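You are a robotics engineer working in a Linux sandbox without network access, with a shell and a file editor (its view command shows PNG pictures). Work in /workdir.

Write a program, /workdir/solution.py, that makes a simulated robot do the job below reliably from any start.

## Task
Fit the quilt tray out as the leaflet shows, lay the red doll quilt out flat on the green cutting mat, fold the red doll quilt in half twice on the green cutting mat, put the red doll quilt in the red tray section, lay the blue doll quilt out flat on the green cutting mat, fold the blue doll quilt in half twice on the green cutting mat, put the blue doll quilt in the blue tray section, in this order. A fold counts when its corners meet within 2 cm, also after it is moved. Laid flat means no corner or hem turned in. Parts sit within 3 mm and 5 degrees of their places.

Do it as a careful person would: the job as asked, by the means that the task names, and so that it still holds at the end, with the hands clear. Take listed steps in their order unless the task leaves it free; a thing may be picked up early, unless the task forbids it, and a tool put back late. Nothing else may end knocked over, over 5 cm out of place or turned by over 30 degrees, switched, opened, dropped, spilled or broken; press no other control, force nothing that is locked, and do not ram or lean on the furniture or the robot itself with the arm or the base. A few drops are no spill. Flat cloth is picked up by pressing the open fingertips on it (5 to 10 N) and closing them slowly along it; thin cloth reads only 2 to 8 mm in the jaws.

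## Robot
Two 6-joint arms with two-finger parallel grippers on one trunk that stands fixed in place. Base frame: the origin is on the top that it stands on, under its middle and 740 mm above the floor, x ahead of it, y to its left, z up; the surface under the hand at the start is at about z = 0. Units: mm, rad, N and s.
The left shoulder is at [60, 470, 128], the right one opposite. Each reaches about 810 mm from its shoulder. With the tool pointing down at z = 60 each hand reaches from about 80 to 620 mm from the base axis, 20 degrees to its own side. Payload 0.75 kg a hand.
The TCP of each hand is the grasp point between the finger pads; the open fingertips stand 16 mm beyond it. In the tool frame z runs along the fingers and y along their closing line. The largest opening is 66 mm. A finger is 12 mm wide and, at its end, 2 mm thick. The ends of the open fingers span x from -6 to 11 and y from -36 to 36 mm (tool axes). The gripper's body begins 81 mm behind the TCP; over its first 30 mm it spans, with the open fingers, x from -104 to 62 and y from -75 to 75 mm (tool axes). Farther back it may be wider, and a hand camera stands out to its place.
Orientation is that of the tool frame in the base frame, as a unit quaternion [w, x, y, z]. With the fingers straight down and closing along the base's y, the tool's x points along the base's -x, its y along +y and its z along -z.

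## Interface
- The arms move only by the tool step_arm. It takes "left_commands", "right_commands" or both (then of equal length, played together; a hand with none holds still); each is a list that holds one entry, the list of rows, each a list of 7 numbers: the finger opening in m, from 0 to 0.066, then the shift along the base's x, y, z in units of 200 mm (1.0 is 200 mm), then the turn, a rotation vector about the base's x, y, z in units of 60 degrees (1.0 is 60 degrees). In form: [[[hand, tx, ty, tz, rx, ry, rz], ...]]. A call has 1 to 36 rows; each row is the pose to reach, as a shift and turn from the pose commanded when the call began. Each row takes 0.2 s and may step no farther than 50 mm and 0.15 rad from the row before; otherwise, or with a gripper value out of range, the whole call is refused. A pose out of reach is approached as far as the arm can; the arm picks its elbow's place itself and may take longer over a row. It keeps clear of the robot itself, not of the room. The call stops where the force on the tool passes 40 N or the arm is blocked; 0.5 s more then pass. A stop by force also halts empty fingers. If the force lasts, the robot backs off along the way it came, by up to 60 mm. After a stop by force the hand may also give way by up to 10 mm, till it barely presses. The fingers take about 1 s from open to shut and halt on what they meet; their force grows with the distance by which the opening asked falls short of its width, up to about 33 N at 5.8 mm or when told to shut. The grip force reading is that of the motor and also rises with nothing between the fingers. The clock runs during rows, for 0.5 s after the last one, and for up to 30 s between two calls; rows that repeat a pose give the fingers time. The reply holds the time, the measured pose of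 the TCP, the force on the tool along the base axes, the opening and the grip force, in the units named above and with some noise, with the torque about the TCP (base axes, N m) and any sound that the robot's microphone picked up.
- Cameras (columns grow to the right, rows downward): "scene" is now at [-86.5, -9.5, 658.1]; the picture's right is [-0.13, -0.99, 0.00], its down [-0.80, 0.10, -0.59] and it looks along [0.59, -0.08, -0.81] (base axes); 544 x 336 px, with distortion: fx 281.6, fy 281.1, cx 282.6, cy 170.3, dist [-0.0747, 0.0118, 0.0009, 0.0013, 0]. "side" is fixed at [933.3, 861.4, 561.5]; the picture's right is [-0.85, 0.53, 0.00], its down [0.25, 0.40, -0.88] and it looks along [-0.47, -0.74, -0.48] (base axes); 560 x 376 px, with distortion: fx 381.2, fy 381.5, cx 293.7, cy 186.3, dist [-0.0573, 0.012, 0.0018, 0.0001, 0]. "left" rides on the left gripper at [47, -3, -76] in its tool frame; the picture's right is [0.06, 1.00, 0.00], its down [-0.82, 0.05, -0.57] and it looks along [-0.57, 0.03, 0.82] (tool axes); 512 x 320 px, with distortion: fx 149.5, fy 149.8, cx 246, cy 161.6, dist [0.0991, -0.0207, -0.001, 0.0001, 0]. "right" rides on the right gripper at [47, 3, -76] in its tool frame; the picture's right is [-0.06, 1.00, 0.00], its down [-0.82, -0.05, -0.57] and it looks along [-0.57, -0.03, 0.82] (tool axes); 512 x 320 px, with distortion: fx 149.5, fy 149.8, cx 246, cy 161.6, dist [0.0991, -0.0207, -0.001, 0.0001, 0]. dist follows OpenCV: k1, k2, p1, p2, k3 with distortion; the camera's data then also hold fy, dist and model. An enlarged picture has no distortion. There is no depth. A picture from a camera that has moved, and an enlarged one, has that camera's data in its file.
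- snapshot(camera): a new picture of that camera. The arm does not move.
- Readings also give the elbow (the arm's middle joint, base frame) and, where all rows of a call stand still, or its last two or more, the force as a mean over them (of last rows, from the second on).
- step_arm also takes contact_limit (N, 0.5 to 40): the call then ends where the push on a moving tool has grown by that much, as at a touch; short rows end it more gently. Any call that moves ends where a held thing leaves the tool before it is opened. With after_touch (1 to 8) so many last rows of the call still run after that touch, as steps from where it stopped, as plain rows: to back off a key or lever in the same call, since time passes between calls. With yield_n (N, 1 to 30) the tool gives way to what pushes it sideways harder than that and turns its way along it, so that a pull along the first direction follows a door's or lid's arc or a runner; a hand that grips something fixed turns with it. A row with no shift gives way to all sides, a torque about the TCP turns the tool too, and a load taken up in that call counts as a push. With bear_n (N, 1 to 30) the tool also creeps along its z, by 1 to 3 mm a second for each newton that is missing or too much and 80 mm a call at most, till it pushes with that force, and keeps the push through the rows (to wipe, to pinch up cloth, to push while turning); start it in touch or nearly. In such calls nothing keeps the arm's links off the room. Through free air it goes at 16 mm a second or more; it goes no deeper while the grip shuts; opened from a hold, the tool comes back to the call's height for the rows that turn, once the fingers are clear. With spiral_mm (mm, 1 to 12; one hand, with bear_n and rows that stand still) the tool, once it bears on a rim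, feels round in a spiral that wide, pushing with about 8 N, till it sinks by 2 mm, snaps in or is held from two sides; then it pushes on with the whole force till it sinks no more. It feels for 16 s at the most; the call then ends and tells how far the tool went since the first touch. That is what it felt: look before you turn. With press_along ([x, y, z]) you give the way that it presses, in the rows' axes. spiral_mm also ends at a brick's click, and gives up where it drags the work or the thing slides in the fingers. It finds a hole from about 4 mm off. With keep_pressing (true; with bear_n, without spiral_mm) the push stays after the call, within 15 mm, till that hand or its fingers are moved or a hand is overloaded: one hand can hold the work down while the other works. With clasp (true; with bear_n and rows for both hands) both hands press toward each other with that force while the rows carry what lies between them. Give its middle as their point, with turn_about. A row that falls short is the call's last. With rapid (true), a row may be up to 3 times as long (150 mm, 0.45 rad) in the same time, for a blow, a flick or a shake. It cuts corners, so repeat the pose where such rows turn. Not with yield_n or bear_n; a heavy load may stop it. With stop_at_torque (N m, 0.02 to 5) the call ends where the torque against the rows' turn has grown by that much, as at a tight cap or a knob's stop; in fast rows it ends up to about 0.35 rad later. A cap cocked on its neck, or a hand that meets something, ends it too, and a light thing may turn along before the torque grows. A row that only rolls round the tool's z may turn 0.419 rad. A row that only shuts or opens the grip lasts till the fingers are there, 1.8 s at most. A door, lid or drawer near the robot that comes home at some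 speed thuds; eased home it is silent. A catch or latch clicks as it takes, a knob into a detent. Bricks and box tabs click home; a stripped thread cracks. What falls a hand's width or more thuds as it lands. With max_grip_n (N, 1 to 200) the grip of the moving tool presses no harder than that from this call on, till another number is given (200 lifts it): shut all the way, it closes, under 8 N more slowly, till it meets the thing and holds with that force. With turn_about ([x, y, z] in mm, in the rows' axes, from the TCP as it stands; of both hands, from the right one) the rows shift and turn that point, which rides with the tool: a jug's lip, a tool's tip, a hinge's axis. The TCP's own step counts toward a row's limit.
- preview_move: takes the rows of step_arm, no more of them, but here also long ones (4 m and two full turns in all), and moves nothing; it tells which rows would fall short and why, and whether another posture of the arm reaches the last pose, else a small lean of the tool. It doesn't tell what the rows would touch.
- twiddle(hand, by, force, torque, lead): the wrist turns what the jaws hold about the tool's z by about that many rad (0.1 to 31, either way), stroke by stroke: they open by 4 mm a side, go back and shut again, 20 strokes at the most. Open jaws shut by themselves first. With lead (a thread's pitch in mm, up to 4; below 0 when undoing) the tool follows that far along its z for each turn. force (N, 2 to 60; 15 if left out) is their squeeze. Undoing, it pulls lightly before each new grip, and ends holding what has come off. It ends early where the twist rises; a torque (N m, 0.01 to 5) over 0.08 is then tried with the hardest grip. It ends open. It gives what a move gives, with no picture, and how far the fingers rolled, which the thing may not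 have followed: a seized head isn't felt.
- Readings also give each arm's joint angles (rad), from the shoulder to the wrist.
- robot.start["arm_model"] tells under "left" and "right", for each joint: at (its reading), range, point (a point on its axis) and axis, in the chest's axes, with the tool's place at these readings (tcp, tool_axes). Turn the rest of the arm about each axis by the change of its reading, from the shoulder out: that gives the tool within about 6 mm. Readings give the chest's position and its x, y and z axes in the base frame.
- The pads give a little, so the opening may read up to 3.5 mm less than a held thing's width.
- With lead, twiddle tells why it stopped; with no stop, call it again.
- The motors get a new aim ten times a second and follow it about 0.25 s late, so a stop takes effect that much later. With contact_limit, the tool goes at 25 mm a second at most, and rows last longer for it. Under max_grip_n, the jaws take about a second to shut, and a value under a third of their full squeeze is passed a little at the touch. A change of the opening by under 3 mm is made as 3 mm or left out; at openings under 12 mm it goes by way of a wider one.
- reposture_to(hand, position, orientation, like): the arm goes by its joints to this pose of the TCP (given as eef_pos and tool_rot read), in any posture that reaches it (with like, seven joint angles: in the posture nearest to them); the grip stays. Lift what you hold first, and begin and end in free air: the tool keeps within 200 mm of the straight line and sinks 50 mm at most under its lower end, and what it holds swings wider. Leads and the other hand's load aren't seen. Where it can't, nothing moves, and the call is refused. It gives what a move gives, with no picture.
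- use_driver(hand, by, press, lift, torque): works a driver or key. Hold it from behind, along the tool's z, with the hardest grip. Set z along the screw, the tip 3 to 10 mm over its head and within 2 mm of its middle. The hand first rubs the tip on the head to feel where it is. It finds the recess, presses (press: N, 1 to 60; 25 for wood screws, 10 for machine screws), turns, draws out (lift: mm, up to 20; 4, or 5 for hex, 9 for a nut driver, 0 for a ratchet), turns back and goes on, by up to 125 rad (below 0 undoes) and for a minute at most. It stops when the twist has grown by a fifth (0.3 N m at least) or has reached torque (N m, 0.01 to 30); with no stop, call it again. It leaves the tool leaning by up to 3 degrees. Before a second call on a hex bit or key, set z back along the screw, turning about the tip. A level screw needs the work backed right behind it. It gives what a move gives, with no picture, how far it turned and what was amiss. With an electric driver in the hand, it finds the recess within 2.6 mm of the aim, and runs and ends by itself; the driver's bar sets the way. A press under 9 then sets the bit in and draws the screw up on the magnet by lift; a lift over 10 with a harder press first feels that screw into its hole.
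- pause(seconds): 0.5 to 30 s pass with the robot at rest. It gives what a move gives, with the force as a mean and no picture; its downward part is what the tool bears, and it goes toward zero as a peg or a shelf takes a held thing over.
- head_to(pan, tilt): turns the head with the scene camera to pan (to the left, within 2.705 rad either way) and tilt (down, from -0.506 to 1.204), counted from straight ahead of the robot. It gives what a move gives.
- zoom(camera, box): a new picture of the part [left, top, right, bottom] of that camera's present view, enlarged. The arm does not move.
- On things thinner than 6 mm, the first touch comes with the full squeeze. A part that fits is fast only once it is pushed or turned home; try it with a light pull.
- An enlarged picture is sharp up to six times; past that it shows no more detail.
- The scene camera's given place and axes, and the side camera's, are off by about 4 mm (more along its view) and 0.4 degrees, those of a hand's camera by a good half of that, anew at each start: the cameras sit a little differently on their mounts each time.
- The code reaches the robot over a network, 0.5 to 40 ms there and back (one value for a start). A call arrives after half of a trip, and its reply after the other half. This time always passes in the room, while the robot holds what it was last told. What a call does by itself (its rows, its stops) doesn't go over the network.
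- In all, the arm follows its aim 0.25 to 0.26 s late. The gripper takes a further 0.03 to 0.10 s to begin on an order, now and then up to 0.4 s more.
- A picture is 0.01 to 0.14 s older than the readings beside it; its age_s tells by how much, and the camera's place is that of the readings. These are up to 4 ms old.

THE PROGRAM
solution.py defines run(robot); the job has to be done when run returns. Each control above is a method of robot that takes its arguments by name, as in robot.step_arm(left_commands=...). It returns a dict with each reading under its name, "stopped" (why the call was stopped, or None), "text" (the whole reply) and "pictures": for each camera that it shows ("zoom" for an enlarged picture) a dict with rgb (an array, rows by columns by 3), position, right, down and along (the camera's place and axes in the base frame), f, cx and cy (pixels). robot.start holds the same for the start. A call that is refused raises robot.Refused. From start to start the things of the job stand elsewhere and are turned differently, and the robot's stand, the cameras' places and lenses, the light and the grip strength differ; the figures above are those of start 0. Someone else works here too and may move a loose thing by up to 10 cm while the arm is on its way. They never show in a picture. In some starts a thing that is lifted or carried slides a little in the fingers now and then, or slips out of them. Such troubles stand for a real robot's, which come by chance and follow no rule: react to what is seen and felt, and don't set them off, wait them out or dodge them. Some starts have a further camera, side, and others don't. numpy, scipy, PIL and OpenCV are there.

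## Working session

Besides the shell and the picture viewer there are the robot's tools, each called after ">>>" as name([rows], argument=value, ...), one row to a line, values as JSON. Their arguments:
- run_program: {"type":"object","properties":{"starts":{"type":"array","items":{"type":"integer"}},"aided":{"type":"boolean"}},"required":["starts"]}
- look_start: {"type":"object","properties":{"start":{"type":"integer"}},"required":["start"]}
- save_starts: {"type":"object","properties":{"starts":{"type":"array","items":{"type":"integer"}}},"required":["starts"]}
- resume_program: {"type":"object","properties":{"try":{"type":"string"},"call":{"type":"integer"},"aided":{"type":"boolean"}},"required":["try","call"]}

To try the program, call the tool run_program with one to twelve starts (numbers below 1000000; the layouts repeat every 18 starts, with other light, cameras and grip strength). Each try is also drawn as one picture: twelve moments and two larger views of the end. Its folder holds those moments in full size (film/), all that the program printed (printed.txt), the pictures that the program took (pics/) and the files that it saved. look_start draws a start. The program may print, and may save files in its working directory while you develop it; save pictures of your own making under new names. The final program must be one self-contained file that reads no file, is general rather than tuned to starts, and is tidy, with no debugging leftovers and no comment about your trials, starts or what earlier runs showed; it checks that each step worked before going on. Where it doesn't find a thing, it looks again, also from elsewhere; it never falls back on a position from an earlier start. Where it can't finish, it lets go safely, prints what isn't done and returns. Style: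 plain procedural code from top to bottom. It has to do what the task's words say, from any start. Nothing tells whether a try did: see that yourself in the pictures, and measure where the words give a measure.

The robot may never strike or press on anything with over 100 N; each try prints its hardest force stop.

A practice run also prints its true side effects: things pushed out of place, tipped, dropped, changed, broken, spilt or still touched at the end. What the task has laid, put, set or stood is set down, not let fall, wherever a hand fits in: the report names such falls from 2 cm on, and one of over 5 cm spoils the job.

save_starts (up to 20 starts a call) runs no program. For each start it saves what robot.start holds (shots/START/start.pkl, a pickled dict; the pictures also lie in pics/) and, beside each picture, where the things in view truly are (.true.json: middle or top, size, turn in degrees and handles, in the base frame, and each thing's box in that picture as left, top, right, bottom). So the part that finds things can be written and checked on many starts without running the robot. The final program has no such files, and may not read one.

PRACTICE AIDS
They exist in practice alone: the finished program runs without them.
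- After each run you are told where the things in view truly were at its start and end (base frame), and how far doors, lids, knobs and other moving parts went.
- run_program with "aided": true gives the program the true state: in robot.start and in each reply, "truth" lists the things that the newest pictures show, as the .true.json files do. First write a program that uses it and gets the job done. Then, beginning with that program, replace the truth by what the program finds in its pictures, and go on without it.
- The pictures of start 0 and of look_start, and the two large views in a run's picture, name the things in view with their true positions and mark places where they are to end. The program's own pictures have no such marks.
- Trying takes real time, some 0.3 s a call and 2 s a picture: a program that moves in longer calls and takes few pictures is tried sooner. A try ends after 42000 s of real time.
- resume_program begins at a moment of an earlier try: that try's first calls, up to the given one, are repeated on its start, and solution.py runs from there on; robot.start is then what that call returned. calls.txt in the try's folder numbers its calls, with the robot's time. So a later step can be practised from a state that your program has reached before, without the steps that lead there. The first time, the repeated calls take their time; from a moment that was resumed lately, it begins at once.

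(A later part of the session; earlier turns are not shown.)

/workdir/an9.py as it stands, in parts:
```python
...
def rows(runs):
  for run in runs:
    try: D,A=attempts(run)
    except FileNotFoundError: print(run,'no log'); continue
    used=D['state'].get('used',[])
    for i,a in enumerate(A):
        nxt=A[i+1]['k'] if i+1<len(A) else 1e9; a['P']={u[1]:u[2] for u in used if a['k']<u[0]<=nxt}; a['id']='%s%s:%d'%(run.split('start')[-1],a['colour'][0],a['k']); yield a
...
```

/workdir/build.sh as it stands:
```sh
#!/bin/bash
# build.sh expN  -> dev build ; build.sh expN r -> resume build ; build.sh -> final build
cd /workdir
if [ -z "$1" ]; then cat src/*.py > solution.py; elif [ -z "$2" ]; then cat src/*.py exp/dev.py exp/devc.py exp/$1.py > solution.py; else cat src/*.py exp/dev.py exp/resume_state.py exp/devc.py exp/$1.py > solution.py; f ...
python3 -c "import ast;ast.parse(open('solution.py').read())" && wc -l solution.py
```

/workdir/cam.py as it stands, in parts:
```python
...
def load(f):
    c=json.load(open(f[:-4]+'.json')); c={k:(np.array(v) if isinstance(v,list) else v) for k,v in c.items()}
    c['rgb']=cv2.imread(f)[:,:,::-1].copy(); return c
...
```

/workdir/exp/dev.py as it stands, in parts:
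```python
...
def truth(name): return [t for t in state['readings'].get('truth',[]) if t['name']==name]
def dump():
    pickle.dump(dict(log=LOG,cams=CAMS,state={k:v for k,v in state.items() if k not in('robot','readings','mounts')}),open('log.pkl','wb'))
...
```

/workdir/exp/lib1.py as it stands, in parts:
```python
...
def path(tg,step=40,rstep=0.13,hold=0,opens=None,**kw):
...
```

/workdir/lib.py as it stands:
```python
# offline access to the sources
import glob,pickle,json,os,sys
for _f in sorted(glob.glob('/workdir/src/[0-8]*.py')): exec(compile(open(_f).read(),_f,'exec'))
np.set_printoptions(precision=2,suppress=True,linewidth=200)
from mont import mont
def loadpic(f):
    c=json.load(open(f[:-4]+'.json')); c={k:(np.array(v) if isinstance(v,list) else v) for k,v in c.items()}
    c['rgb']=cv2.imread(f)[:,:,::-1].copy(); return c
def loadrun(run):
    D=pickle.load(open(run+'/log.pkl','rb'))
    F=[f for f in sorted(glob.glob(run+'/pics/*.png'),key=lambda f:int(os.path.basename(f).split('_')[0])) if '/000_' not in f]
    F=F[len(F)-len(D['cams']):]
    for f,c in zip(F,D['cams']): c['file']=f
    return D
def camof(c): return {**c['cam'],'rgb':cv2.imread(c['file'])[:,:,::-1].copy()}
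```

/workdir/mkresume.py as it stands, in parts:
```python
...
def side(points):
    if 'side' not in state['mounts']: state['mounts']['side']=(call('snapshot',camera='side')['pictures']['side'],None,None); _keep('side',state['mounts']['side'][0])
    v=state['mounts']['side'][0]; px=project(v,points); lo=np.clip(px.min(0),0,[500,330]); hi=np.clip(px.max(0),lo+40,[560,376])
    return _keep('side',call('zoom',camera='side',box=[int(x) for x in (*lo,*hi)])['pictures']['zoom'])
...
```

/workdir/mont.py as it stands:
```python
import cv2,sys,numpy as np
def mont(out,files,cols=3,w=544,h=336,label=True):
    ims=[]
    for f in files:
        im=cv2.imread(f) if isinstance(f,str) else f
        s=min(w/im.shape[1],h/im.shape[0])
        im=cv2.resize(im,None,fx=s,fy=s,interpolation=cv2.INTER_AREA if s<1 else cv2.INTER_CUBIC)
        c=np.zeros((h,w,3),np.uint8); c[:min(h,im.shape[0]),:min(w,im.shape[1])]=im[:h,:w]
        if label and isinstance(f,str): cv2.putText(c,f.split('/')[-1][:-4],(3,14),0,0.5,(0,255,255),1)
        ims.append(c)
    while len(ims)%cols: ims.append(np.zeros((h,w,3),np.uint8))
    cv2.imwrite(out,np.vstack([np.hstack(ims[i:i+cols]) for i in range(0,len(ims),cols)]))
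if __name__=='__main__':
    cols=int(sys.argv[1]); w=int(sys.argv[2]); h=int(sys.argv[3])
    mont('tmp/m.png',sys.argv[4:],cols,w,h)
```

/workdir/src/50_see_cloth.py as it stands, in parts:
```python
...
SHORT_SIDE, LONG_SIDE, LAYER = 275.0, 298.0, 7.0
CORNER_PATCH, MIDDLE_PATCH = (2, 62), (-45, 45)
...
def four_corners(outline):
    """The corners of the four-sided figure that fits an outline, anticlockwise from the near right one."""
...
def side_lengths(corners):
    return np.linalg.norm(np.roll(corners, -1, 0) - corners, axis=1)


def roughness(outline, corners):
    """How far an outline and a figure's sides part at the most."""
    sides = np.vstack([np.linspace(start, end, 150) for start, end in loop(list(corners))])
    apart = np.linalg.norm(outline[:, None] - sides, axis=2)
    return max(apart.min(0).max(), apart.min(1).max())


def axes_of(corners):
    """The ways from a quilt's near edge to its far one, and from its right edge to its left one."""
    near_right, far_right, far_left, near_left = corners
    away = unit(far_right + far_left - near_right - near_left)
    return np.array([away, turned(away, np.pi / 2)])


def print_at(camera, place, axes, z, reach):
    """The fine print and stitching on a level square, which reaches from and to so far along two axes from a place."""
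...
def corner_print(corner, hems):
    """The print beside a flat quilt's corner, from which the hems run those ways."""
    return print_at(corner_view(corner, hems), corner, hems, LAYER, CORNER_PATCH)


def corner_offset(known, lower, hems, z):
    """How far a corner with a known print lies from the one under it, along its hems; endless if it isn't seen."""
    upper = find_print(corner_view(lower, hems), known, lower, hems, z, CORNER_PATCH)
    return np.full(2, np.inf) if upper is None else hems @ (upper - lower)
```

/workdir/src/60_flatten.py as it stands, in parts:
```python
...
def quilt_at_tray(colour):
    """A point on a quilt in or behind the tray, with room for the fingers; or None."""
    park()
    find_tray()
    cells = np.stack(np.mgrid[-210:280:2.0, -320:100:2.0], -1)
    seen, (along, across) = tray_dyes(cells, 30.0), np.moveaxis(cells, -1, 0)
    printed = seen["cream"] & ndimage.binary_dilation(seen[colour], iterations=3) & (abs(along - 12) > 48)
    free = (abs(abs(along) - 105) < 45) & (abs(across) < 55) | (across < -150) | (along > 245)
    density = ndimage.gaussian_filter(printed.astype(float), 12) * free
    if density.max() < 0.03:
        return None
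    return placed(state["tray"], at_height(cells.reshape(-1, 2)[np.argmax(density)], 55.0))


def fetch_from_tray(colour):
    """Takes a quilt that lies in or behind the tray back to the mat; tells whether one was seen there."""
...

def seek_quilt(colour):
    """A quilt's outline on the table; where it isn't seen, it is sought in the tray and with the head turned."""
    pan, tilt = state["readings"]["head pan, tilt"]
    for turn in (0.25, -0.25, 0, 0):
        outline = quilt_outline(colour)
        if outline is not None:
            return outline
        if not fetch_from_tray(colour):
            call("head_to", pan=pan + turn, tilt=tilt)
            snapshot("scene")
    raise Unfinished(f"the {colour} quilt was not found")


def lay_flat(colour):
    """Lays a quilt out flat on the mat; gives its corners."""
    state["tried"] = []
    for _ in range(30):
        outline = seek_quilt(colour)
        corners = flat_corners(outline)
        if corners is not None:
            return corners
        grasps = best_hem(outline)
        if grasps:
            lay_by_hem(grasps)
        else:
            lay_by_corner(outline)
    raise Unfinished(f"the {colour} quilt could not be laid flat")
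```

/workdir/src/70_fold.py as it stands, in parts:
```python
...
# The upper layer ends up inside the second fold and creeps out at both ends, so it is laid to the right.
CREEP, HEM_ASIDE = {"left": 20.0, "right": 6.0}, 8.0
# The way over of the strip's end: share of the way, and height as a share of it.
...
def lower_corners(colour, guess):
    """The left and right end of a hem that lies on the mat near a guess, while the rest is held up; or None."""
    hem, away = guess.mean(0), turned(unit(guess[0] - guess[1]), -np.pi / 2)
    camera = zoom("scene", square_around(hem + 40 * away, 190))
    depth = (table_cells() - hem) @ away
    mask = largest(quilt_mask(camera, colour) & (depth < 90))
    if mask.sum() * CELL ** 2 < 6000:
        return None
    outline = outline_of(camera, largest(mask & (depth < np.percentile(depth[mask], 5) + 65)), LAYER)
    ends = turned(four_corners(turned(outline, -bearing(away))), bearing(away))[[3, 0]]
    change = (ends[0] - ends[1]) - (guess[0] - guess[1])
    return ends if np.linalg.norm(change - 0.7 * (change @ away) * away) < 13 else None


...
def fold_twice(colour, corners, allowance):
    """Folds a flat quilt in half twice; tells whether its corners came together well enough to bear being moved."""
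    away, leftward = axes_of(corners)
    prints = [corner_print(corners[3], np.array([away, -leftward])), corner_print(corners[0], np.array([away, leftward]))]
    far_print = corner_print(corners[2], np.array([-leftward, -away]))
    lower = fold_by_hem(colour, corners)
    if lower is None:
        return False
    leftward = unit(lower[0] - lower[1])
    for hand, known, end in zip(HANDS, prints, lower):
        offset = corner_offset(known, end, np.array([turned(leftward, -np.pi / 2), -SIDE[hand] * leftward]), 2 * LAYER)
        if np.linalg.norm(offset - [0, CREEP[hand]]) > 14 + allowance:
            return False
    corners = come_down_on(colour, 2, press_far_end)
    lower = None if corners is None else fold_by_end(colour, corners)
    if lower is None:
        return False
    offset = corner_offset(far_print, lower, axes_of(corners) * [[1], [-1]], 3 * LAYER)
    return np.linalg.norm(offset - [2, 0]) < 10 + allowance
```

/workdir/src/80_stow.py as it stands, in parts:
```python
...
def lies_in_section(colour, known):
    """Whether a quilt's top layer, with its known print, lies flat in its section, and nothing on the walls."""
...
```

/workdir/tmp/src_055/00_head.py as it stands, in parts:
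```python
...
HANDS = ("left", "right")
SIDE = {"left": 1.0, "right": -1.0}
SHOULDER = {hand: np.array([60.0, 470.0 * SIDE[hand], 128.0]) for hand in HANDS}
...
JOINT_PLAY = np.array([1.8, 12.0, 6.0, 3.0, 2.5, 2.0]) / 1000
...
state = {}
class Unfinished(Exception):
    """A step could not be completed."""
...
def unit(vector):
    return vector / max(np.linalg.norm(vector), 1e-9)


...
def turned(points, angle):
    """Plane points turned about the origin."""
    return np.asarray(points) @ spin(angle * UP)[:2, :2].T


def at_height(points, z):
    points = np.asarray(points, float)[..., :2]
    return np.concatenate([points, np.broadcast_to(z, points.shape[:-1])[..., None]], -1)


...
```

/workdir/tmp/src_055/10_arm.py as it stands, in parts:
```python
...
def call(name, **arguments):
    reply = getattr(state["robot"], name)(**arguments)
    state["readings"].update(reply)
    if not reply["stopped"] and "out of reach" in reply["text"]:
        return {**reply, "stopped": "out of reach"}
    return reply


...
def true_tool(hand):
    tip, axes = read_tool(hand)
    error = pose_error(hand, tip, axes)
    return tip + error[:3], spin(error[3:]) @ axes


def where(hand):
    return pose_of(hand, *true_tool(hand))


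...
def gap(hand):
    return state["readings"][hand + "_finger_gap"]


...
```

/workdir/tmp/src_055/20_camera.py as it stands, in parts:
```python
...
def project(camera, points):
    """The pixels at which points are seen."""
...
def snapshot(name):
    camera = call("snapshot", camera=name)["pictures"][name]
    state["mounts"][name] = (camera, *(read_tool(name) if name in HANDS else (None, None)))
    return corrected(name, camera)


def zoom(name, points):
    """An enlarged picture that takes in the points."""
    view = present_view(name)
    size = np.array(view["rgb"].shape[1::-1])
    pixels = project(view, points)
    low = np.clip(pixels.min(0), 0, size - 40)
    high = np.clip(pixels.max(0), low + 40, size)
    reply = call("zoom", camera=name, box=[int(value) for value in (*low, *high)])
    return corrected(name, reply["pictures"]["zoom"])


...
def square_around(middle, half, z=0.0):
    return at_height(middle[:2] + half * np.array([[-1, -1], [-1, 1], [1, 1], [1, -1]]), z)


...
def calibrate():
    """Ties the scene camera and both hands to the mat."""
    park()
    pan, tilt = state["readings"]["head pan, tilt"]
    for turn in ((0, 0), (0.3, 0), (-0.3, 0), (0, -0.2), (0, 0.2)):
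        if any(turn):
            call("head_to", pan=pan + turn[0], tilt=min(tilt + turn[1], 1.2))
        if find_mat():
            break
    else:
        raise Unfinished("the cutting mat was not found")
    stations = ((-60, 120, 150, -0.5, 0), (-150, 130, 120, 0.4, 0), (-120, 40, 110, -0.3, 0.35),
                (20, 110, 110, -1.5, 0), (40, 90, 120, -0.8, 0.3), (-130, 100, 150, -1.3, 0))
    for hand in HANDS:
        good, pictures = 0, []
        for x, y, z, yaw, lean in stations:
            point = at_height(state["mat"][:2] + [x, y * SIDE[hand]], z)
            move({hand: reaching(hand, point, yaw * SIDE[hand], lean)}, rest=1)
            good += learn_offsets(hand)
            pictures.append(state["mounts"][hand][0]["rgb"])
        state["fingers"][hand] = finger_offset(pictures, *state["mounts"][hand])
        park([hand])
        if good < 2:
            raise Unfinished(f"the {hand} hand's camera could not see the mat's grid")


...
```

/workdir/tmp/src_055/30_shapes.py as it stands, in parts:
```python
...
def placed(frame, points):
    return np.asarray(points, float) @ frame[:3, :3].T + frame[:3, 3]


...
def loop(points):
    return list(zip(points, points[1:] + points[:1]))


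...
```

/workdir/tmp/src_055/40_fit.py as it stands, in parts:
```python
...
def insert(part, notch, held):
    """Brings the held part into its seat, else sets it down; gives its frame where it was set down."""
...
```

```bash
cd /workdir; python3 - <<'E'
p='/workdir/src/60_flatten.py'; s=open(p).read()
a=s.index('def seek_quilt'); b=s.index('def lay_flat')
s=s[:a]+'''def seek_quilt(colour):
    """A quilt's outline on the table; where it isn't seen, it is sought at the tray and with the head turned."""
    outline = quilt_outline(colour)
    for _ in range(3):
        if outline is None and fetch_from_tray(colour):
            outline = quilt_outline(colour)
    pan, tilt = state["readings"]["head pan, tilt"]
    for turn in (0.3, -0.3):
        if outline is None:
            turn_head(pan + turn, tilt)
            outline = quilt_outline(colour)
            turn_head(pan, tilt)
    if outline is None:
        raise Unfinished(f"the {colour} quilt was not found")
    return outline


'''+s[b:]
open(p,'w').write(s)
p='/workdir/src/20_camera.py'; s=open(p).read()
s=s.replace('''def zoom(name, points):''','''def turn_head(pan, tilt):
    call("head_to", pan=pan, tilt=min(tilt, 1.2))
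    snapshot("scene")


def zoom(name, points):''')
s=s.replace('''            call("head_to", pan=pan + turn[0], tilt=min(tilt + turn[1], 1.2))''','''            turn_head(pan + turn[0], tilt + turn[1])''')
open(p,'w').write(s)
E
cp exp/devc.py tmp/devc_055.py
cat > exp/devc.py <<'E'

# ---- cloth dev hooks
NAMES={'red':'red doll quilt','blue':'blue doll quilt'}
CAP=1300
def true_quilt(colour):
    q=truth(NAMES[colour]); m=truth('green cutting mat')
    if m: state['true mat']=np.array(m[0]['top'][:2],float)
    if not q or 'true mat' not in state: return None,None
    q=q[0]; C=np.array(q['own_corners'],float); C[:,:2]=turned(C[:,:2]-state['true mat'],state['mat'][2])+state['mat'][:2]
    return C,q
def tell(colour,tag):
    C,q=true_quilt(colour)
    if C is None: return
    if q['lies_open']<0.42 and np.ptp(C[:,:2],axis=0).max()<70:
        o=np.argsort(C[:,2]); d=C[o,:2]-C[o[0],:2]
        log('TRUE',colour,tag,'pack at',C[o[0],:2].round(),'order',o,'d',d[1:].round().astype(int).tolist(),'z',C[o,2],'top',q['top_z'],'SPREAD %.0f'%max(np.linalg.norm(a-b) for a in d for b in d))
    else: log('TRUE',colour,tag,C.round().astype(int).tolist(),'open',q['lies_open'],'top',q['top_z'])
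def note(kind,**kw):
    c=state.get('colour'); state.setdefault('events',[]).append(dict(kind=kind,k=len(CAMS)-1,t=state['readings']['t'],colour=c,C=true_quilt(c)[0] if c else None,tools={h:true_tool(h) for h in HANDS},gap={h:gap(h) for h in HANDS},**kw))
def noted(name,before=False):
    fn=globals()[name]
    def g(*a,**kw):
        log('>>',name)
        if before: note(name+'>',args=a)
        r=fn(*a,**kw); state['phase']=name; note(name,args=[x for x in a if not callable(x) and not (isinstance(x,dict) and 'rgb' in x) and np.size(x)<50],r=r if np.size(r)<50 else None); log('<<',name,np.round(r,1).tolist() if isinstance(r,np.ndarray) and r.size<10 else r if np.size(r)<10 else ''); return r
    globals()[name]=g
_qo=quilt_outline
def quilt_outline(colour,*a,**kw):
    state['colour']=colour; state['tag']=colour+' '+state.get('phase',''); o=_qo(colour,*a,**kw); tell(colour,state.get('phase',''))
    CAMS[-1]['outline']=o; CAMS[-1]['C']=true_quilt(colour)[0]
    if o is not None: F=four_corners(o); log('SEEN',F.round().astype(int).tolist(),side_lengths(F).round(),'rough %.0f'%roughness(o,F))
    return o
_sq=seek_quilt
def seek_quilt(colour):
    if state['readings']['t']>CAP: raise Unfinished('dev cap')
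    return _sq(colour)
_pinch=close_on
def close_on(grasps,*a,**kw):
    for c in CAMS[::-1]:
        if 'outline' in c: c['grasps']=[g[0] for g in grasps.values()]; break
    r=_pinch(grasps,*a,**kw); log('PINCH',{h:(fmt(g[0]),gap(h)) for h,g in grasps.items()}); return r
def stage(tag,hands=HANDS,pics=False):
    mid=np.mean([where(h) for h in hands],0); state['tag']=tag
    if 'truth' in state['readings']: zoom('scene',square_around(mid,190)); tell(state['colour'],tag)
    note(tag)
    if pics: side(square_around(mid,130,20))
def doing(name,short):
    fn=globals()[name]
    def g(*a,**kw):
        state['doing']=short; r=fn(*a,**kw); state['doing']=None; return r
    globals()[name]=g
doing('fold_by_hem','f1'); doing('fold_by_end','f2'); doing('clamp_open_end','cl'); doing('draw_into_section','pa')
_sa=shut_along
def shut_along(ways,o):
    if state.get('doing') and o[0]>60: stage(state['doing']+'in',list(ways))
    _sa(ways,o)
    if state.get('doing'): stage(state['doing']+'shut',list(ways),state['doing']=='cl')
_lg=let_go
def let_go(hands,*a):
    if state.get('doing') in('f2','pa'): stage(state['doing']+'end',list(hands),True)
    _lg(hands,*a)
_rl=let_fall_toward
def let_fall_toward(a):
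    stage('f1end',pics=True); _rl(a)
_mt=cv2.matchTemplate; QS=[]
def _match(*a):
    r=_mt(*a); QS.append(float(r.max())); return r
cv2.matchTemplate=_match
_fp=find_print
def find_print(*a):
    QS.clear(); r=_fp(*a); log('MATCH %.2f'%max(QS)); note('match',q=max(QS),r=r); return r
for _n in ('lay_by_hem','lay_by_corner','lay_flat','corner_print','lower_corners','fold_by_hem','corner_offset','folded_corners','slide','fold_by_end','fold_twice','clamp_open_end','lies_in_section','quilt_at_tray','put_away','quilt_has_moved'): noted(_n)
_pa=put_away
def put_away(colour):
    r=_pa(colour); tell(colour,'stowed'); dump(); return r
_run=run
def whole():
    global begin
    b,begin=begin,lambda r:None
    try: _run(state['robot'])
    finally: begin=b
E
echo 'run=guarded(whole)' > exp/k1.py
cat > tmp/t7.py <<'E'
import sys; sys.path.insert(0,'/workdir')
from lib import *
import lib, summ, an9
I=summ.I; E1=[];E2=[]; lib.park=lambda *a:None
for run in sorted(glob.glob('runs/055*')):
    D=loadrun(run); state.update(D['state'])
    for a in an9.rows([run]):
        S=a['st']
        if 'fold_by_hem' not in S: continue
        use=lambda k:setattr(lib,'zoom',lambda *x:camof(D['cams'][k]))
        F=a['seenflat']; aw,lw=axes_of(F); C=S['fold_by_hem']['C']; s=a['id']+' '+a['P']['f1']['release']
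        depth,breadth=side_lengths(F).reshape(2,2).mean(0); depth,breadth=(SHORT_SIDE,LONG_SIDE) if depth<breadth else (LONG_SIDE,SHORT_SIDE)
        hem=state['mat'][:2]+[-85-depth/4,20]; use(S['f1mid']['k']); lo=lower_corners('red',hem+np.array([[0,breadth/2],[0,-breadth/2]])); M=S['f1mid']['C']
        if lo is None: print(s,'None'); continue
        s+=' see (%s) (%s)'%(I(lo[0]-M[2,:2]),I(lo[1]-M[1,:2]))
        use(a['k']); P=[corner_print(F[3],np.array([aw,-lw])),corner_print(F[0],np.array([aw,lw]))]; PF=corner_print(F[2],np.array([-lw,-aw]))
        l2=unit(lo[0]-lo[1]); a2=turned(l2,-np.pi/2); use(S['fold_by_hem']['k'])
        for h,t,b,p,e in (('left',3,2,P[0],lo[0]),('right',0,1,P[1],lo[1])):
            H=np.array([a2,-SIDE[h]*l2]); o=corner_offset(p,e,H,2*LAYER); tr=H@(C[t]-C[b])[:2]; s+=' | true(%s) '%I(tr)
            if np.isfinite(o[0]): s+='err(%s) d%d'%(I(o-tr),np.linalg.norm(o-[0,CREEP[h]])); E1.append(np.r_[SIDE[h],o-tr])
        if 'fold_by_end' in S:
            C=S['fold_by_end']['C']; K=S['turn_strip']['corners']; use(S['f2mid']['k']); lo=lower_corners('red',K[[3,0]]); s+=' || '+('None' if lo is None else 'see(%s)'%I(lo[0]-S['f2mid']['C'][1,:2])); lo=K[3] if lo is None else lo[0]
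            H=axes_of(K)*[[1],[-1]]; use(S['fold_by_end']['k']); o=corner_offset(PF,lo,H,3*LAYER); tr=H@(C[2]-C[1])[:2]; s+=' true(%s) '%I(tr)
            if np.isfinite(o[0]): s+='err(%s)'%I(o-tr); E2.append(o-tr)
        print(s)
E1=np.array(E1); mad=lambda e:(np.median(e,0),1.48*np.median(abs(e-np.median(e,0)),0))
print(mad(E1[E1[:,0]>0,1:]),mad(E1[E1[:,0]<0,1:]),mad(np.array(E2)))
E
time python3 tmp/t7.py
```

```text
33r:28 draw see (-4,4) (0,0) | true(0,12) err(6,1) d9 | true(31,0) err(-8,-6) d25 || see(0,0) true(13,6) err(6,-9)
33r:63 draw see (-1,0) (1,-2) | true(4,8) err(0,-4) d16 | true(25,1) err(-18,-6) d12 || see(1,0) true(13,2) err(3,-1)
33r:94 iron see (-2,1) (0,0) | true(6,13) err(4,15) d12 | true(14,-5) err(-1,2) d16 || see(-2,0) true(3,1) err(2,-3)
34r:33 draw see (-1,2) (-3,-2) | true(9,12) err(1,-1) d13 | true(5,2) err(2,-2) d9 || see(-1,2) true(14,-5) err(0,-4)
34r:66 iron see (-2,3) (-2,-4) | true(8,19) err(6,-3) d14 | true(13,-4) err(-7,1) d11 || see(-3,0) true(16,-1) err(-4,-3)
35r:28 drop see (0,2) (0,-2) | true(-4,6) err(2,1) d13 | true(0,0) err(-2,-2) d8 || see(0,1) true(14,1) err(5,-4)
35r:62 draw see (-2,1) (0,-1) | true(2,14) err(1,-4) d10 | true(10,-2) err(-2,-7) d16 || see(-2,-1) true(8,7) err(1,-4)
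35r:94 draw see (-2,-1) (-1,-2) | true(2,17) err(3,-4) d8 | true(8,-1) err(0,-2) d11 || see(-2,-1) true(12,13) err(-2,13)
36r:27 draw see (-2,1) (-1,-1) | true(11,10) err(-1,1) d13 | true(8,-3) err(3,-1) d15 || see(-2,1) true(1,0) err(2,-3)
36r:54 iron see (-1,2) (-1,0) | true(1,15) err(2,-5) d10 | true(16,-8) err(6,1) d25 || see(-3,-1) true(6,-4) err(2,-2)
36r:90 drop see (-17,11) (-1,-1) | true(-7,7) err(17,5) d12 | true(4,1) err(3,-1) d9 || see(1,1) true(7,6) err(-3,-4)
37r:26 draw see (-3,1) (-1,0) | true(4,16) err(13,-6) d20 | true(4,6) err(2,-5) d7 || see(-1,3) true(5,2) err(0,-3)
37r:65 draw see (-2,2) (2,-1) | true(3,18) err(1,0) d5 | true(19,0) err(-3,-1) d17 || see(1,1) true(14,-3) err(-2,-3)
37r:90 iron see (-5,1) (0,-1) | true(-1,13) err(9,-7) d16 | true(15,1) err(0,-7) d19 || see(0,0) true(4,1) err(-6,1)
38r:26 drop see (-4,4) (-3,-2) | true(-8,11) err(5,3) d6 | true(2,-2) err(1,-2) d10 || see(0,0) true(16,-2) err(1,-5)
38r:60 draw see (1,3) (-2,-1) | true(8,11)  | true(11,-1) err(2,-5) d18 || see(-1,1) true(9,5) err(2,-4)
38r:94 draw see (-1,2) (-1,-1) | true(13,19) err(-2,6) d12 | true(18,-2) err(-7,2) d12 || see(-1,-1) true(4,1) err(2,-3)
39r:29 draw see (-4,2) (-3,-1) | true(0,14) err(3,-3) d9 | true(35,-5) err(-19,31) d25 || see(-3,0) true(13,-1) err(6,-1)
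39r:58 draw see (-3,2) (-1,-2) | true(0,14) err(-1,-3) d9 | true(7,-6) err(-2,1) d12 || see(-4,0) true(4,4) err(3,0)
39r:99 iron see (-2,2) (-2,-2) | true(1,16)  | true(6,-6) err(-5,4) d8 || see(-1,1) true(0,5) err(0,-2)
40r:29 iron see (-3,2) (-1,-1) | true(2,13) err(-4,0) d7 | true(18,1) err(-9,-2) d10 || see(1,3) true(14,3) err(-4,-3)
40r:56 drop see (-5,2) (1,-2) | true(-5,23) err(3,-5) d3 | true(7,1) err(11,-6) d20 || see(0,1) true(14,4) err(1,-5)
40r:103 draw see (-4,2) (-15,-16) | true(2,15) err(3,-4) d10 | true(-10,-17) err(18,9) d15 || see(-2,-1) true(14,3) err(1,-2)
41r:29 iron see (-1,3) (0,-3) | true(4,14) err(-1,6) d2 | true(31,0) err(-22,22) d18 || see(-1,2) true(5,5) err(-2,0)
42r:29 drop see (-2,3) (2,-2) | true(2,13) err(0,-2) d9 | true(11,-1) err(0,-5) d16 || see(0,-2) true(10,7) err(0,-3)
42r:57 draw see (-33,5) (-29,-5) | true(-4,13) err(15,2) d11 | true(-1,-5) err(21,7) d20 || see(-19,24) true(37,41) 
42r:85 draw see (-4,3) (-3,-1) | true(8,14) err(4,-2) d15 | true(16,-1) err(2,3) d18 || see(-2,1) true(4,3) err(4,-3)
43r:33 draw see (-5,4) (-4,-3) | true(2,9) err(4,-3) d14 | true(26,-3) err(-2,0) d25 || see(-3,1) true(6,0) err(3,-4)
43r:74 draw see (-1,2) (-2,-1) | true(9,9) err(0,-2) d15 | true(12,-1) err(-7,-6) d13 || see(-2,1) true(8,1) err(2,0)
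44r:29 draw see (-4,0) (0,-2) | true(4,14) err(0,-1) d7 | true(17,-4) err(-2,1) d17 || see(-1,1) true(-3,6) err(-1,-4)
44r:64 draw see (-3,3) (-2,-2) | true(3,12) err(3,0) d9 | true(11,5) err(9,-8) d22 || see(-1,1) true(9,4) err(-2,1)
44r:101 iron see (-3,3) (1,-1) | true(-6,14) err(5,-3) d9 | true(13,-5) err(-1,-2) d17 || see(-2,-3) true(-5,2) err(1,-5)
(array([ 2.72, -2.14]), array([3.59, 3.16])) (array([-1.15, -1.31]), array([5.18, 4.9 ])) (array([ 1.28, -3.09]), array([2.08, 1.5 ]))
real	0m15.076s
user	0m14.570s
sys	0m0.738s
```

```bash
cd /workdir; cat > tmp/t8.py <<'E'
import sys; sys.path.insert(0,'/workdir')
from lib import *
import lib, summ, an9
T=[]
for run,k,st in (('36',90,'f1mid'),('40',103,'f1mid'),('42',57,'f1mid'),('42',57,'f2mid'),('35',28,'f1mid'),('33',28,'f1mid')):
    run='runs/055_start'+run; D=loadrun(run); state.update(D['state'])
    a=[a for a in an9.rows([run]) if a['k']==k][0]; c=a['st'][st]; cam=camof(D['cams'][c['k']]); im=cam['rgb'].copy()
    for p in c['C']: cv2.circle(im,tuple(project(cam,p).round().astype(int)),3,(0,255,255),-1)
    for p in c['lower'].values(): cv2.circle(im,tuple(project(cam,at_height(p,3)).round().astype(int)),3,(255,255,0),-1)
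    T.append(cv2.resize(im,(544,333)))
cv2.imwrite('tmp/m.png',np.vstack([np.hstack(T[:3]),np.hstack(T[3:])])[...,::-1])
E
python3 tmp/t8.py
```

```text
(no output)
```

View /workdir/tmp/m.png

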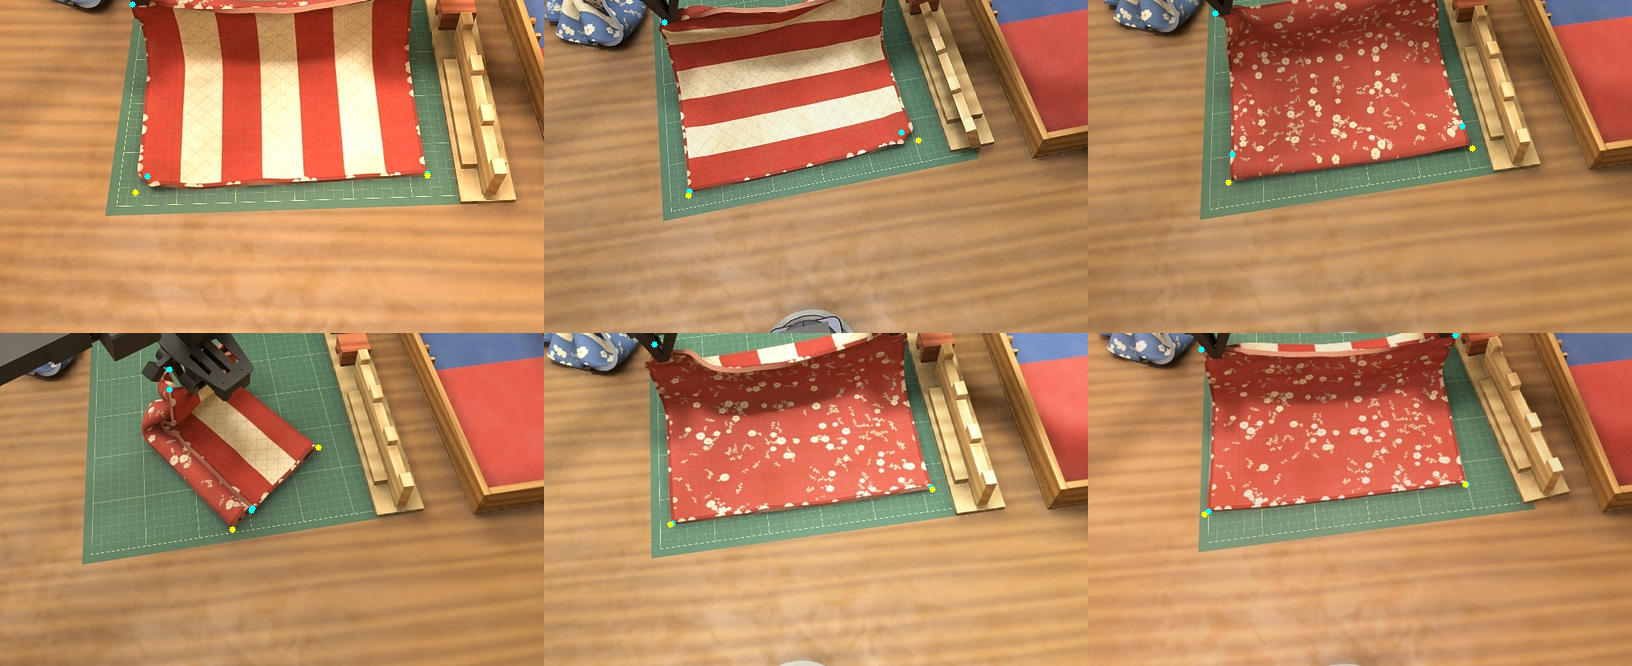

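```bash
cd /workdir; python3 - <<'E'
p='/workdir/src/70_fold.py'; s=open(p).read()
s=s.replace('''    """The left and right end of a hem that lies on the mat near a guess, while the rest is held up; or None."""
''','''    """The left and right end of a hem that lies on the mat near a guess, while the rest is held up.

    None where it isn't seen whole, as with a corner tucked under.
    """
''')
s=s.replace('''    change = (ends[0] - ends[1]) - (guess[0] - guess[1])
    return ends if np.linalg.norm(change - 0.7 * (change @ away) * away) < 13 else None
''','''    blunt = np.linalg.norm(outline[:, None] - ends, axis=2).min(0).max()
    state["dbg"] = blunt, np.linalg.norm(ends[0] - ends[1]) - np.linalg.norm(guess[0] - guess[1])
    return ends if blunt < 10 and abs(np.linalg.norm(ends[0] - ends[1]) - np.linalg.norm(guess[0] - guess[1])) < 13 else None
''')
s=s.replace('{"left": 20.0, "right": 6.0}, 8.0','{"left": 19.5, "right": 5.5}, 8.0').replace('offset - [2, 0]','offset - [3, 0]')
open(p,'w').write(s)
E
cat > tmp/t9.py <<'E'
import sys; sys.path.insert(0,'/workdir')
from lib import *
import lib, summ, an9
I=summ.I
for run in sorted(glob.glob('runs/055*')):
    D=loadrun(run); state.update(D['state'])
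    for a in an9.rows([run]):
        S=a['st']
        if 'fold_by_hem' not in S: continue
        use=lambda k:setattr(lib,'zoom',lambda *x:camof(D['cams'][k]))
        F=a['seenflat']; s=a['id']
        depth,breadth=side_lengths(F).reshape(2,2).mean(0); depth,breadth=(SHORT_SIDE,LONG_SIDE) if depth<breadth else (LONG_SIDE,SHORT_SIDE)
        hem=state['mat'][:2]+[-85-depth/4,20]; use(S['f1mid']['k']); lo=lower_corners('red',hem+np.array([[0,breadth/2],[0,-breadth/2]])); s+=' f1 %s'%I(state['dbg'])
        s+=' w %d'%(side_lengths(S['fold_by_hem']['corners'])[::2].mean()-depth/2)
        K=S['turn_strip']['corners']; use(S['f2mid']['k']); lo=lower_corners('red',K[[3,0]]); s+=' f2 %s'%I(state['dbg'])
        print(s,end=' | ')
E
python3 tmp/t9.py
```

```text
33r:28 f1 6,3 w 0 f2 4,1 | 33r:63 f1 3,3 w -3 f2 4,4 | 33r:94 f1 4,1 w 0 f2 3,3 | 34r:33 f1 5,2 w 3 f2 3,4 | 34r:66 f1 6,3 w 5 f2 3,-2 | 35r:28 f1 4,2 w -5 f2 4,2 | 35r:62 f1 5,1 w -2 f2 5,2 | 35r:94 f1 4,1 w 1 f2 4,0 | 36r:27 f1 5,2 w 1 f2 5,3 | 36r:54 f1 4,1 w -2 f2 5,3 | 36r:90 f1 15,3 w 0 f2 3,3 | 37r:26 f1 5,1 w 2 f2 2,-2 | 37r:65 f1 5,1 w 7 f2 4,-1 | 37r:90 f1 6,2 w 0 f2 4,1 | 38r:26 f1 7,5 w -3 f2 3,0 | 38r:60 f1 3,0 w 2 f2 3,-4 | 38r:94 f1 3,3 w 2 f2 4,-2 | 39r:29 f1 6,5 w 1 f2 5,-1 | 39r:58 f1 5,5 w -2 f2 7,3 | 39r:99 f1 5,7 w -1 f2 4,4 | 40r:29 f1 5,3 w 0 f2 3,4 | 40r:56 f1 6,2 w -1 f2 3,1 | 40r:103 f1 12,6 w -1 f2 5,2 | 41r:29 f1 5,8 w 2 f2 3,-1 | 42r:29 f1 4,4 w 0 f2 3,-2 | 42r:57 f1 6,12 w -7 f2 3,3 | 42r:85 f1 5,5 w 7 f2 4,-2 | 43r:33 f1 8,3 w 0 f2 4,5 | 43r:74 f1 3,3 w 2 f2 3,5 | 44r:29 f1 6,1 w 4 f2 4,-1 | 44r:64 f1 7,2 w 5 f2 4,-2 | 44r:101 f1 5,6 w -1 f2 5,1 | 
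```

```bash
cd /workdir; python3 - <<'E'
p='/workdir/src/70_fold.py'; s=open(p).read()
s=s.replace('''    state["dbg"] = blunt, np.linalg.norm(ends[0] - ends[1]) - np.linalg.norm(guess[0] - guess[1])
    return ends if blunt < 10 and abs(np.linalg.norm(ends[0] - ends[1]) - np.linalg.norm(guess[0] - guess[1])) < 13 else None
''','''    wider = np.linalg.norm(ends[0] - ends[1]) - np.linalg.norm(guess[0] - guess[1])
    return ends if max(blunt, abs(wider)) < 10.5 else None
''')
open(p,'w').write(s)
E
cat > tmp/t10.py <<'E'
import sys; sys.path.insert(0,'/workdir')
from lib import *
import lib
lib.park=lambda *a:None; lib.find_tray=lambda:None
_mt=cv2.matchTemplate; QS=[]
def _match(*a):
    r=_mt(*a); QS.append(float(r.max())); return r
cv2.matchTemplate=_match
_g=ndimage.gaussian_filter; DS=[]
for run in sorted(glob.glob('runs/049*')):
    D=loadrun(run); state.update(D['state']); s=''
    for k,c in enumerate(D['cams']):
        if c.get('corners') is not None: last=c
        if 'tray' in c:
            col=c['tag'].split()[0]; state['tray']=c['tray']; lib.zoom=lambda *a:camof(c); F=last['corners']; QS.clear()
            ok=lies_in_section(col,print_at(camof(last),F.mean(0),axes_of(F),28,MIDDLE_PATCH)); p=quilt_at_tray(col)
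            s+=' | %s %s %s q%.2f %s'%(col,'after' if 'put_away' in c['tag'] else 'before',ok,max(QS),None if p is None else placed(np.linalg.inv(c['tray']),p).round()[:2])
    print(run[-2:],s)
E
python3 tmp/t10.py
```

```text
33 
34  | red before False q0.14 None | red after True q0.82 [-96.  54.] | blue before False q0.11 [114.   4.] | blue after False q0.15 [118.  36.]
35  | red before False q0.12 None | red after True q0.83 [-146.    2.] | blue before False q0.10 [114.   4.] | blue after True q0.48 [122.  22.]
36  | red before False q0.11 None | red after False q0.42 [-148.  -12.] | blue before False q0.11 [116.   4.] | blue after True q0.70 [120.  20.]
37  | red before False q0.12 None | red after True q0.52 [-72.  30.] | blue before False q0.10 [112.   6.] | blue after True q0.77 [118.  24.]
38  | red before False q0.16 None | red after False q0.49 [-146.  -44.] | blue before False q0.14 [116.   4.] | blue after True q0.74 [120.  30.]
39  | red before False q0.10 None | red after True q0.63 [-68.  26.] | blue before False q0.13 [114.   6.] | blue after True q0.67 [116.  26.]
40  | red before False q0.11 None | red after True q0.74 [-76. -26.] | blue before False q0.12 [114.   6.] | blue after True q0.57 [114. -10.]
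41  | red before False q0.14 None | red after True q0.64 [-132.   52.] | blue before False q0.11 [114.   2.] | blue after True q0.60 [118.  26.]
42  | red before False q0.19 None | red after True q0.90 [-100.   54.] | blue before False q0.17 [114.   4.] | blue after True q0.72 [114.  22.]
43 
44  | red before False q0.10 None | red after False q0.11 None | blue before False q0.16 [114.   4.] | blue after True q0.47 [114.  -2.]
```

```bash
cd /workdir; python3 - <<'E'
p='/workdir/src/60_flatten.py'; s=open(p).read()
s=s.replace('''    printed = seen["cream"] & ndimage.binary_dilation(seen[colour], iterations=3) & (abs(along - 12) > 48)
''','''    printed = ndimage.binary_opening(seen["cream"] & ~seen["blue"] & (abs(along - 12) > 48))
    printed &= ndimage.binary_dilation(seen[colour], iterations=3)
''')
s=s.replace('''    if density.max() < 0.03:''','''    state["dbg"] = density.max()
    if density.max() < 0.02:''')
open(p,'w').write(s)
E
sed -i "s/round()\[:2\])$/round()[:2])+' %.3f'%state['dbg']/" tmp/t10.py; python3 tmp/t10.py | cut -c1-250; sed -i '/state\["dbg"\]/d' src/60_flatten.py
```

```text
33 
34  | red before False q0.14 None 0.000 | red after True q0.82 [-96.  54.] 0.160 | blue before False q0.11 None 0.000 | blue after False q0.15 [134. -36.] 0.228
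35  | red before False q0.12 None 0.000 | red after True q0.83 [-136.    2.] 0.151 | blue before False q0.10 None 0.000 | blue after True q0.48 [136.  44.] 0.358
36  | red before False q0.11 None 0.000 | red after False q0.42 [-148.  -16.] 0.069 | blue before False q0.11 None 0.000 | blue after True q0.70 [132.  48.] 0.322
37  | red before False q0.12 None 0.000 | red after True q0.52 [-70.  32.] 0.051 | blue before False q0.10 None 0.000 | blue after True q0.77 [134.  48.] 0.351
38  | red before False q0.16 None 0.000 | red after False q0.49 [-136.  -46.] 0.144 | blue before False q0.14 None 0.000 | blue after True q0.74 [138.  48.] 0.318
39  | red before False q0.10 None 0.000 | red after True q0.63 [-66.  24.] 0.052 | blue before False q0.13 None 0.000 | blue after True q0.67 [134.  48.] 0.387
40  | red before False q0.11 None 0.000 | red after True q0.74 [-74. -24.] 0.074 | blue before False q0.12 None 0.000 | blue after True q0.57 [134. -34.] 0.098
41  | red before False q0.14 None 0.000 | red after True q0.64 [-130.   52.] 0.151 | blue before False q0.11 None 0.000 | blue after True q0.60 [132.  52.] 0.401
42  | red before False q0.19 None 0.000 | red after True q0.90 [-100.   54.] 0.152 | blue before False q0.17 None 0.000 | blue after True q0.72 [130.  44.] 0.367
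43 
44  | red before False q0.10 None 0.000 | red after False q0.11 None 0.000 | blue before False q0.16 None 0.000 | blue after True q0.47 [128. -18.] 0.081
```

```bash
cd /workdir; sed -i 's/density.max() < 0.02/density.max() < 0.012/' src/60_flatten.py
cat > tmp/dry.py <<'E'
import sys,glob,os; sys.path.insert(0,'/workdir'); os.chdir('/workdir')
import lib, mock
D=lib.loadrun('runs/049_start37'); cams=[c for c in D['cams'] if c['name']=='scene']; pic=lib.camof([c for c in cams if 'outline' in c][0])
start=lib.pickle.load(open(sorted(glob.glob('shots/*/start.pkl'))[0],'rb'))
G={}; src=''.join(open(f).read() for f in sorted(glob.glob('src/*.py')))
stubs='''
JOINT_PLAY[:]=0; SIM={}
def calibrate(): state.update({k:v for k,v in OLD.items() if k in('mat','tray','divider','mat colour','scene error','backdrop','fixtures','scene to hand')}); snapshot('scene')
def fit_out_tray(): pass
def note_backdrop(): pass
def find_tray(): pass
def quilt_has_moved(): return False
def rect(d,w,a,c): return turned(np.array([[-d,-w],[d,-w],[d,w],[-d,w]])/2,a)+state['mat'][:2]+c
def ring(c): return np.vstack([np.linspace(a,b,int(np.linalg.norm(a-b)/2),endpoint=False) for a,b in loop(list(c))])
_q0=quilt_outline
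def quilt_outline(colour,*a):
    _q0(colour,*a); o=next(SIM['looks']); return None if o is None else ring(rect(*o))
_c0=corner_offset
def corner_offset(*a): _c0(*a); return np.array(next(SIM['offsets']),float)
_l0=lower_corners
def lower_corners(c,g): _l0(c,g); return g+1
_s0=lies_in_section
def lies_in_section(*a): _s0(*a); return next(SIM['in'])
_t0=quilt_at_tray
def quilt_at_tray(c): _t0(c); return next(SIM['tray'])
def gap(h): g=state['readings'][h+'_finger_gap']; return 10. if g<7 else g
flat=(276,298,0.02,(-30,25)); chain=[(296,140,1.57,(-85,20)),(290,140,0.61,(-24,44)),(145,145,0.61,(-80,3)),(145,145,1.55,(-70,97))]
SIM['looks']=iter([(100,120,0.3,(-50,260)),(200,290,0,(0,20)),flat,flat,*chain,None,None,flat,*chain,flat,*chain])
SIM['offsets']=iter([(20,0),(0,12),(0,-2),(2,0),(0,12),(0,-2),(2,0),(0,12),(0,-2),(2,0)]); SIM['in']=iter([False,True,True]); SIM['tray']=iter([np.array([500,-400,55.]),np.array([240,-330,55.]),None,None,None,None])
'''
class R(mock.Mock):
    def __init__(s): super().__init__(); s.r['head pan, tilt']=[0,0.9]; s.r['truth']=[c for c in cams if c['truth']][-1]['truth']; [s.r.update({h+'_wrist_force':0,h+'_gripper_force':0}) for h in lib.HANDS]; s.start={**s.r,'pictures':start['pictures']}
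    def zoom(s,camera,box): return {**s.r,'stopped':None,'text':'','pictures':{'zoom':pic}}
    def snapshot(s,camera): return {**s.r,'stopped':None,'text':'','pictures':start['pictures']}
    def head_to(s,pan,tilt): return {**s.r,'stopped':None,'text':''}
G['OLD']=D['state']; exec(src+stubs+open('exp/dev.py').read()+open('exp/devc.py').read()+open('exp/k1.py').read(),G)
os.chdir('tmp'); os.path.exists('log.txt') and os.remove('log.txt'); r=R(); G['run'](r)
print(max(lib.np.linalg.norm(p-200*A[:,2]-lib.SHOULDER[h]) for h,p,A in r.trace))
E
time python3 tmp/dry.py; grep -c . tmp/log.txt; grep "<<" tmp/log.txt | grep -v "corner_print\|has_moved" | cut -c1-100 | head -70
```

```text
The tray is fitted out, and both quilts lie folded in their sections.
wall 8 sim 532
589.9289982644864
670
[12 21s] << lay_by_corner None
[26 46s] << lay_by_hem None
[29 51s] << lay_flat [[220.1, -123.3], [496.1, -117.8], [490.1, 180.2], [214.2, 174.6]]
[41 67s] << lower_corners [[232.4, 173.4], [232.4, -124.6]]
[48 76s] << fold_by_hem [[232.4, 173.4], [232.4, -124.6]]
[50 82s] << corner_offset [20.0, 0.0]
[50 82s] << fold_twice False
[52 82s] << lay_flat [[220.1, -123.3], [496.1, -117.8], [490.1, 180.2], [214.2, 174.6]]
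[64 97s] << lower_corners [[232.4, 173.4], [232.4, -124.6]]
[71 106s] << fold_by_hem [[232.4, 173.4], [232.4, -124.6]]
[73 112s] << corner_offset [0.0, 12.0]
[74 112s] << corner_offset [0.0, -2.0]
[76 112s] << folded_corners [[370.0, -124.6], [370.3, 171.4], [230.3, 171.5], [230.0, -124.5]]
[81 124s] << slide None
[84 128s] << folded_corners [[282.4, -93.0], [520.1, 73.1], [439.9, 187.9], [202.2, 21.7]]
[91 139s] << lower_corners [[203.2, 22.7], [283.4, -92.0]]
[98 145s] << fold_by_end [203.2, 22.7]
[100 150s] << corner_offset [2.0, 0.0]
[100 150s] << fold_twice True
[102 150s] << folded_corners [[287.2, -94.5], [406.1, -11.5], [323.0, 107.4], [204.2, 24.3]]
[107 163s] << slide None
[110 166s] << folded_corners [[386.1, 26.4], [389.1, 171.4], [244.2, 174.4], [241.1, 29.4]]
[123 194s] << clamp_open_end True
[133 211s] << lies_in_section False
[134 211s] << quilt_at_tray [500.0, -400.0, 55.0]
[146 242s] << quilt_at_tray [240.0, -330.0, 55.0]
[158 272s] << quilt_at_tray None
[158 272s] << put_away False
[161 272s] << quilt_at_tray None
[162 272s] << quilt_at_tray None
[163 272s] << quilt_at_tray None
[175 272s] << lay_flat [[220.1, -123.3], [496.1, -117.8], [490.1, 180.2], [214.2, 174.6]]
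[187 288s] << lower_corners [[232.4, 173.4], [232.4, -124.6]]
[194 297s] << fold_by_hem [[232.4, 173.4], [232.4, -124.6]]
[196 303s] << corner_offset [0.0, 12.0]
[197 303s] << corner_offset [0.0, -2.0]
[199 303s] << folded_corners [[370.0, -124.6], [370.3, 171.4], [230.3, 171.5], [230.0, -124.5]]
[204 315s] << slide None
[207 318s] << folded_corners [[282.4, -93.0], [520.1, 73.1], [439.9, 187.9], [202.2, 21.7]]
[214 329s] << lower_corners [[203.2, 22.7], [283.4, -92.0]]
[221 336s] << fold_by_end [203.2, 22.7]
[223 341s] << corner_offset [2.0, 0.0]
[223 341s] << fold_twice True
[225 341s] << folded_corners [[287.2, -94.5], [406.1, -11.5], [323.0, 107.4], [204.2, 24.3]]
[230 353s] << slide None
[233 357s] << folded_corners [[386.1, 26.4], [389.1, 171.4], [244.2, 174.4], [241.1, 29.4]]
[246 384s] << clamp_open_end True
[256 402s] << lies_in_section True
[256 402s] << put_away True
[258 402s] << lay_flat [[220.1, -123.3], [496.1, -117.8], [490.1, 180.2], [214.2, 174.6]]
[270 417s] << lower_corners [[232.4, 173.4], [232.4, -124.6]]
[277 426s] << fold_by_hem [[232.4, 173.4], [232.4, -124.6]]
[279 432s] << corner_offset [0.0, 12.0]
[280 432s] << corner_offset [0.0, -2.0]
[282 432s] << folded_corners [[370.0, -124.6], [370.3, 171.4], [230.3, 171.5], [230.0, -124.5]]
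[287 444s] << slide None
[290 448s] << folded_corners [[282.4, -93.0], [520.1, 73.1], [439.9, 187.9], [202.2, 21.7]]
[297 458s] << lower_corners [[203.2, 22.7], [283.4, -92.0]]
[304 465s] << fold_by_end [203.2, 22.7]
[306 470s] << corner_offset [2.0, 0.0]
[306 470s] << fold_twice True
[308 470s] << folded_corners [[287.2, -94.5], [406.1, -11.5], [323.0, 107.4], [204.2, 24.3]]
[313 482s] << slide None
[316 486s] << folded_corners [[386.1, 26.4], [389.1, 171.4], [244.2, 174.4], [241.1, 29.4]]
[329 514s] << clamp_open_end True
[339 532s] << lies_in_section True
[339 532s] << put_away True
real	0m8.643s
user	0m8.352s
sys	0m0.564s
```

```bash
cd /workdir; sed -i 's/^CAP=1300/CAP=1050/' exp/devc.py; ./build.sh k1; rm -rf tmp/src_056; cp -r src tmp/src_056
```

```text
2082 solution.py
```

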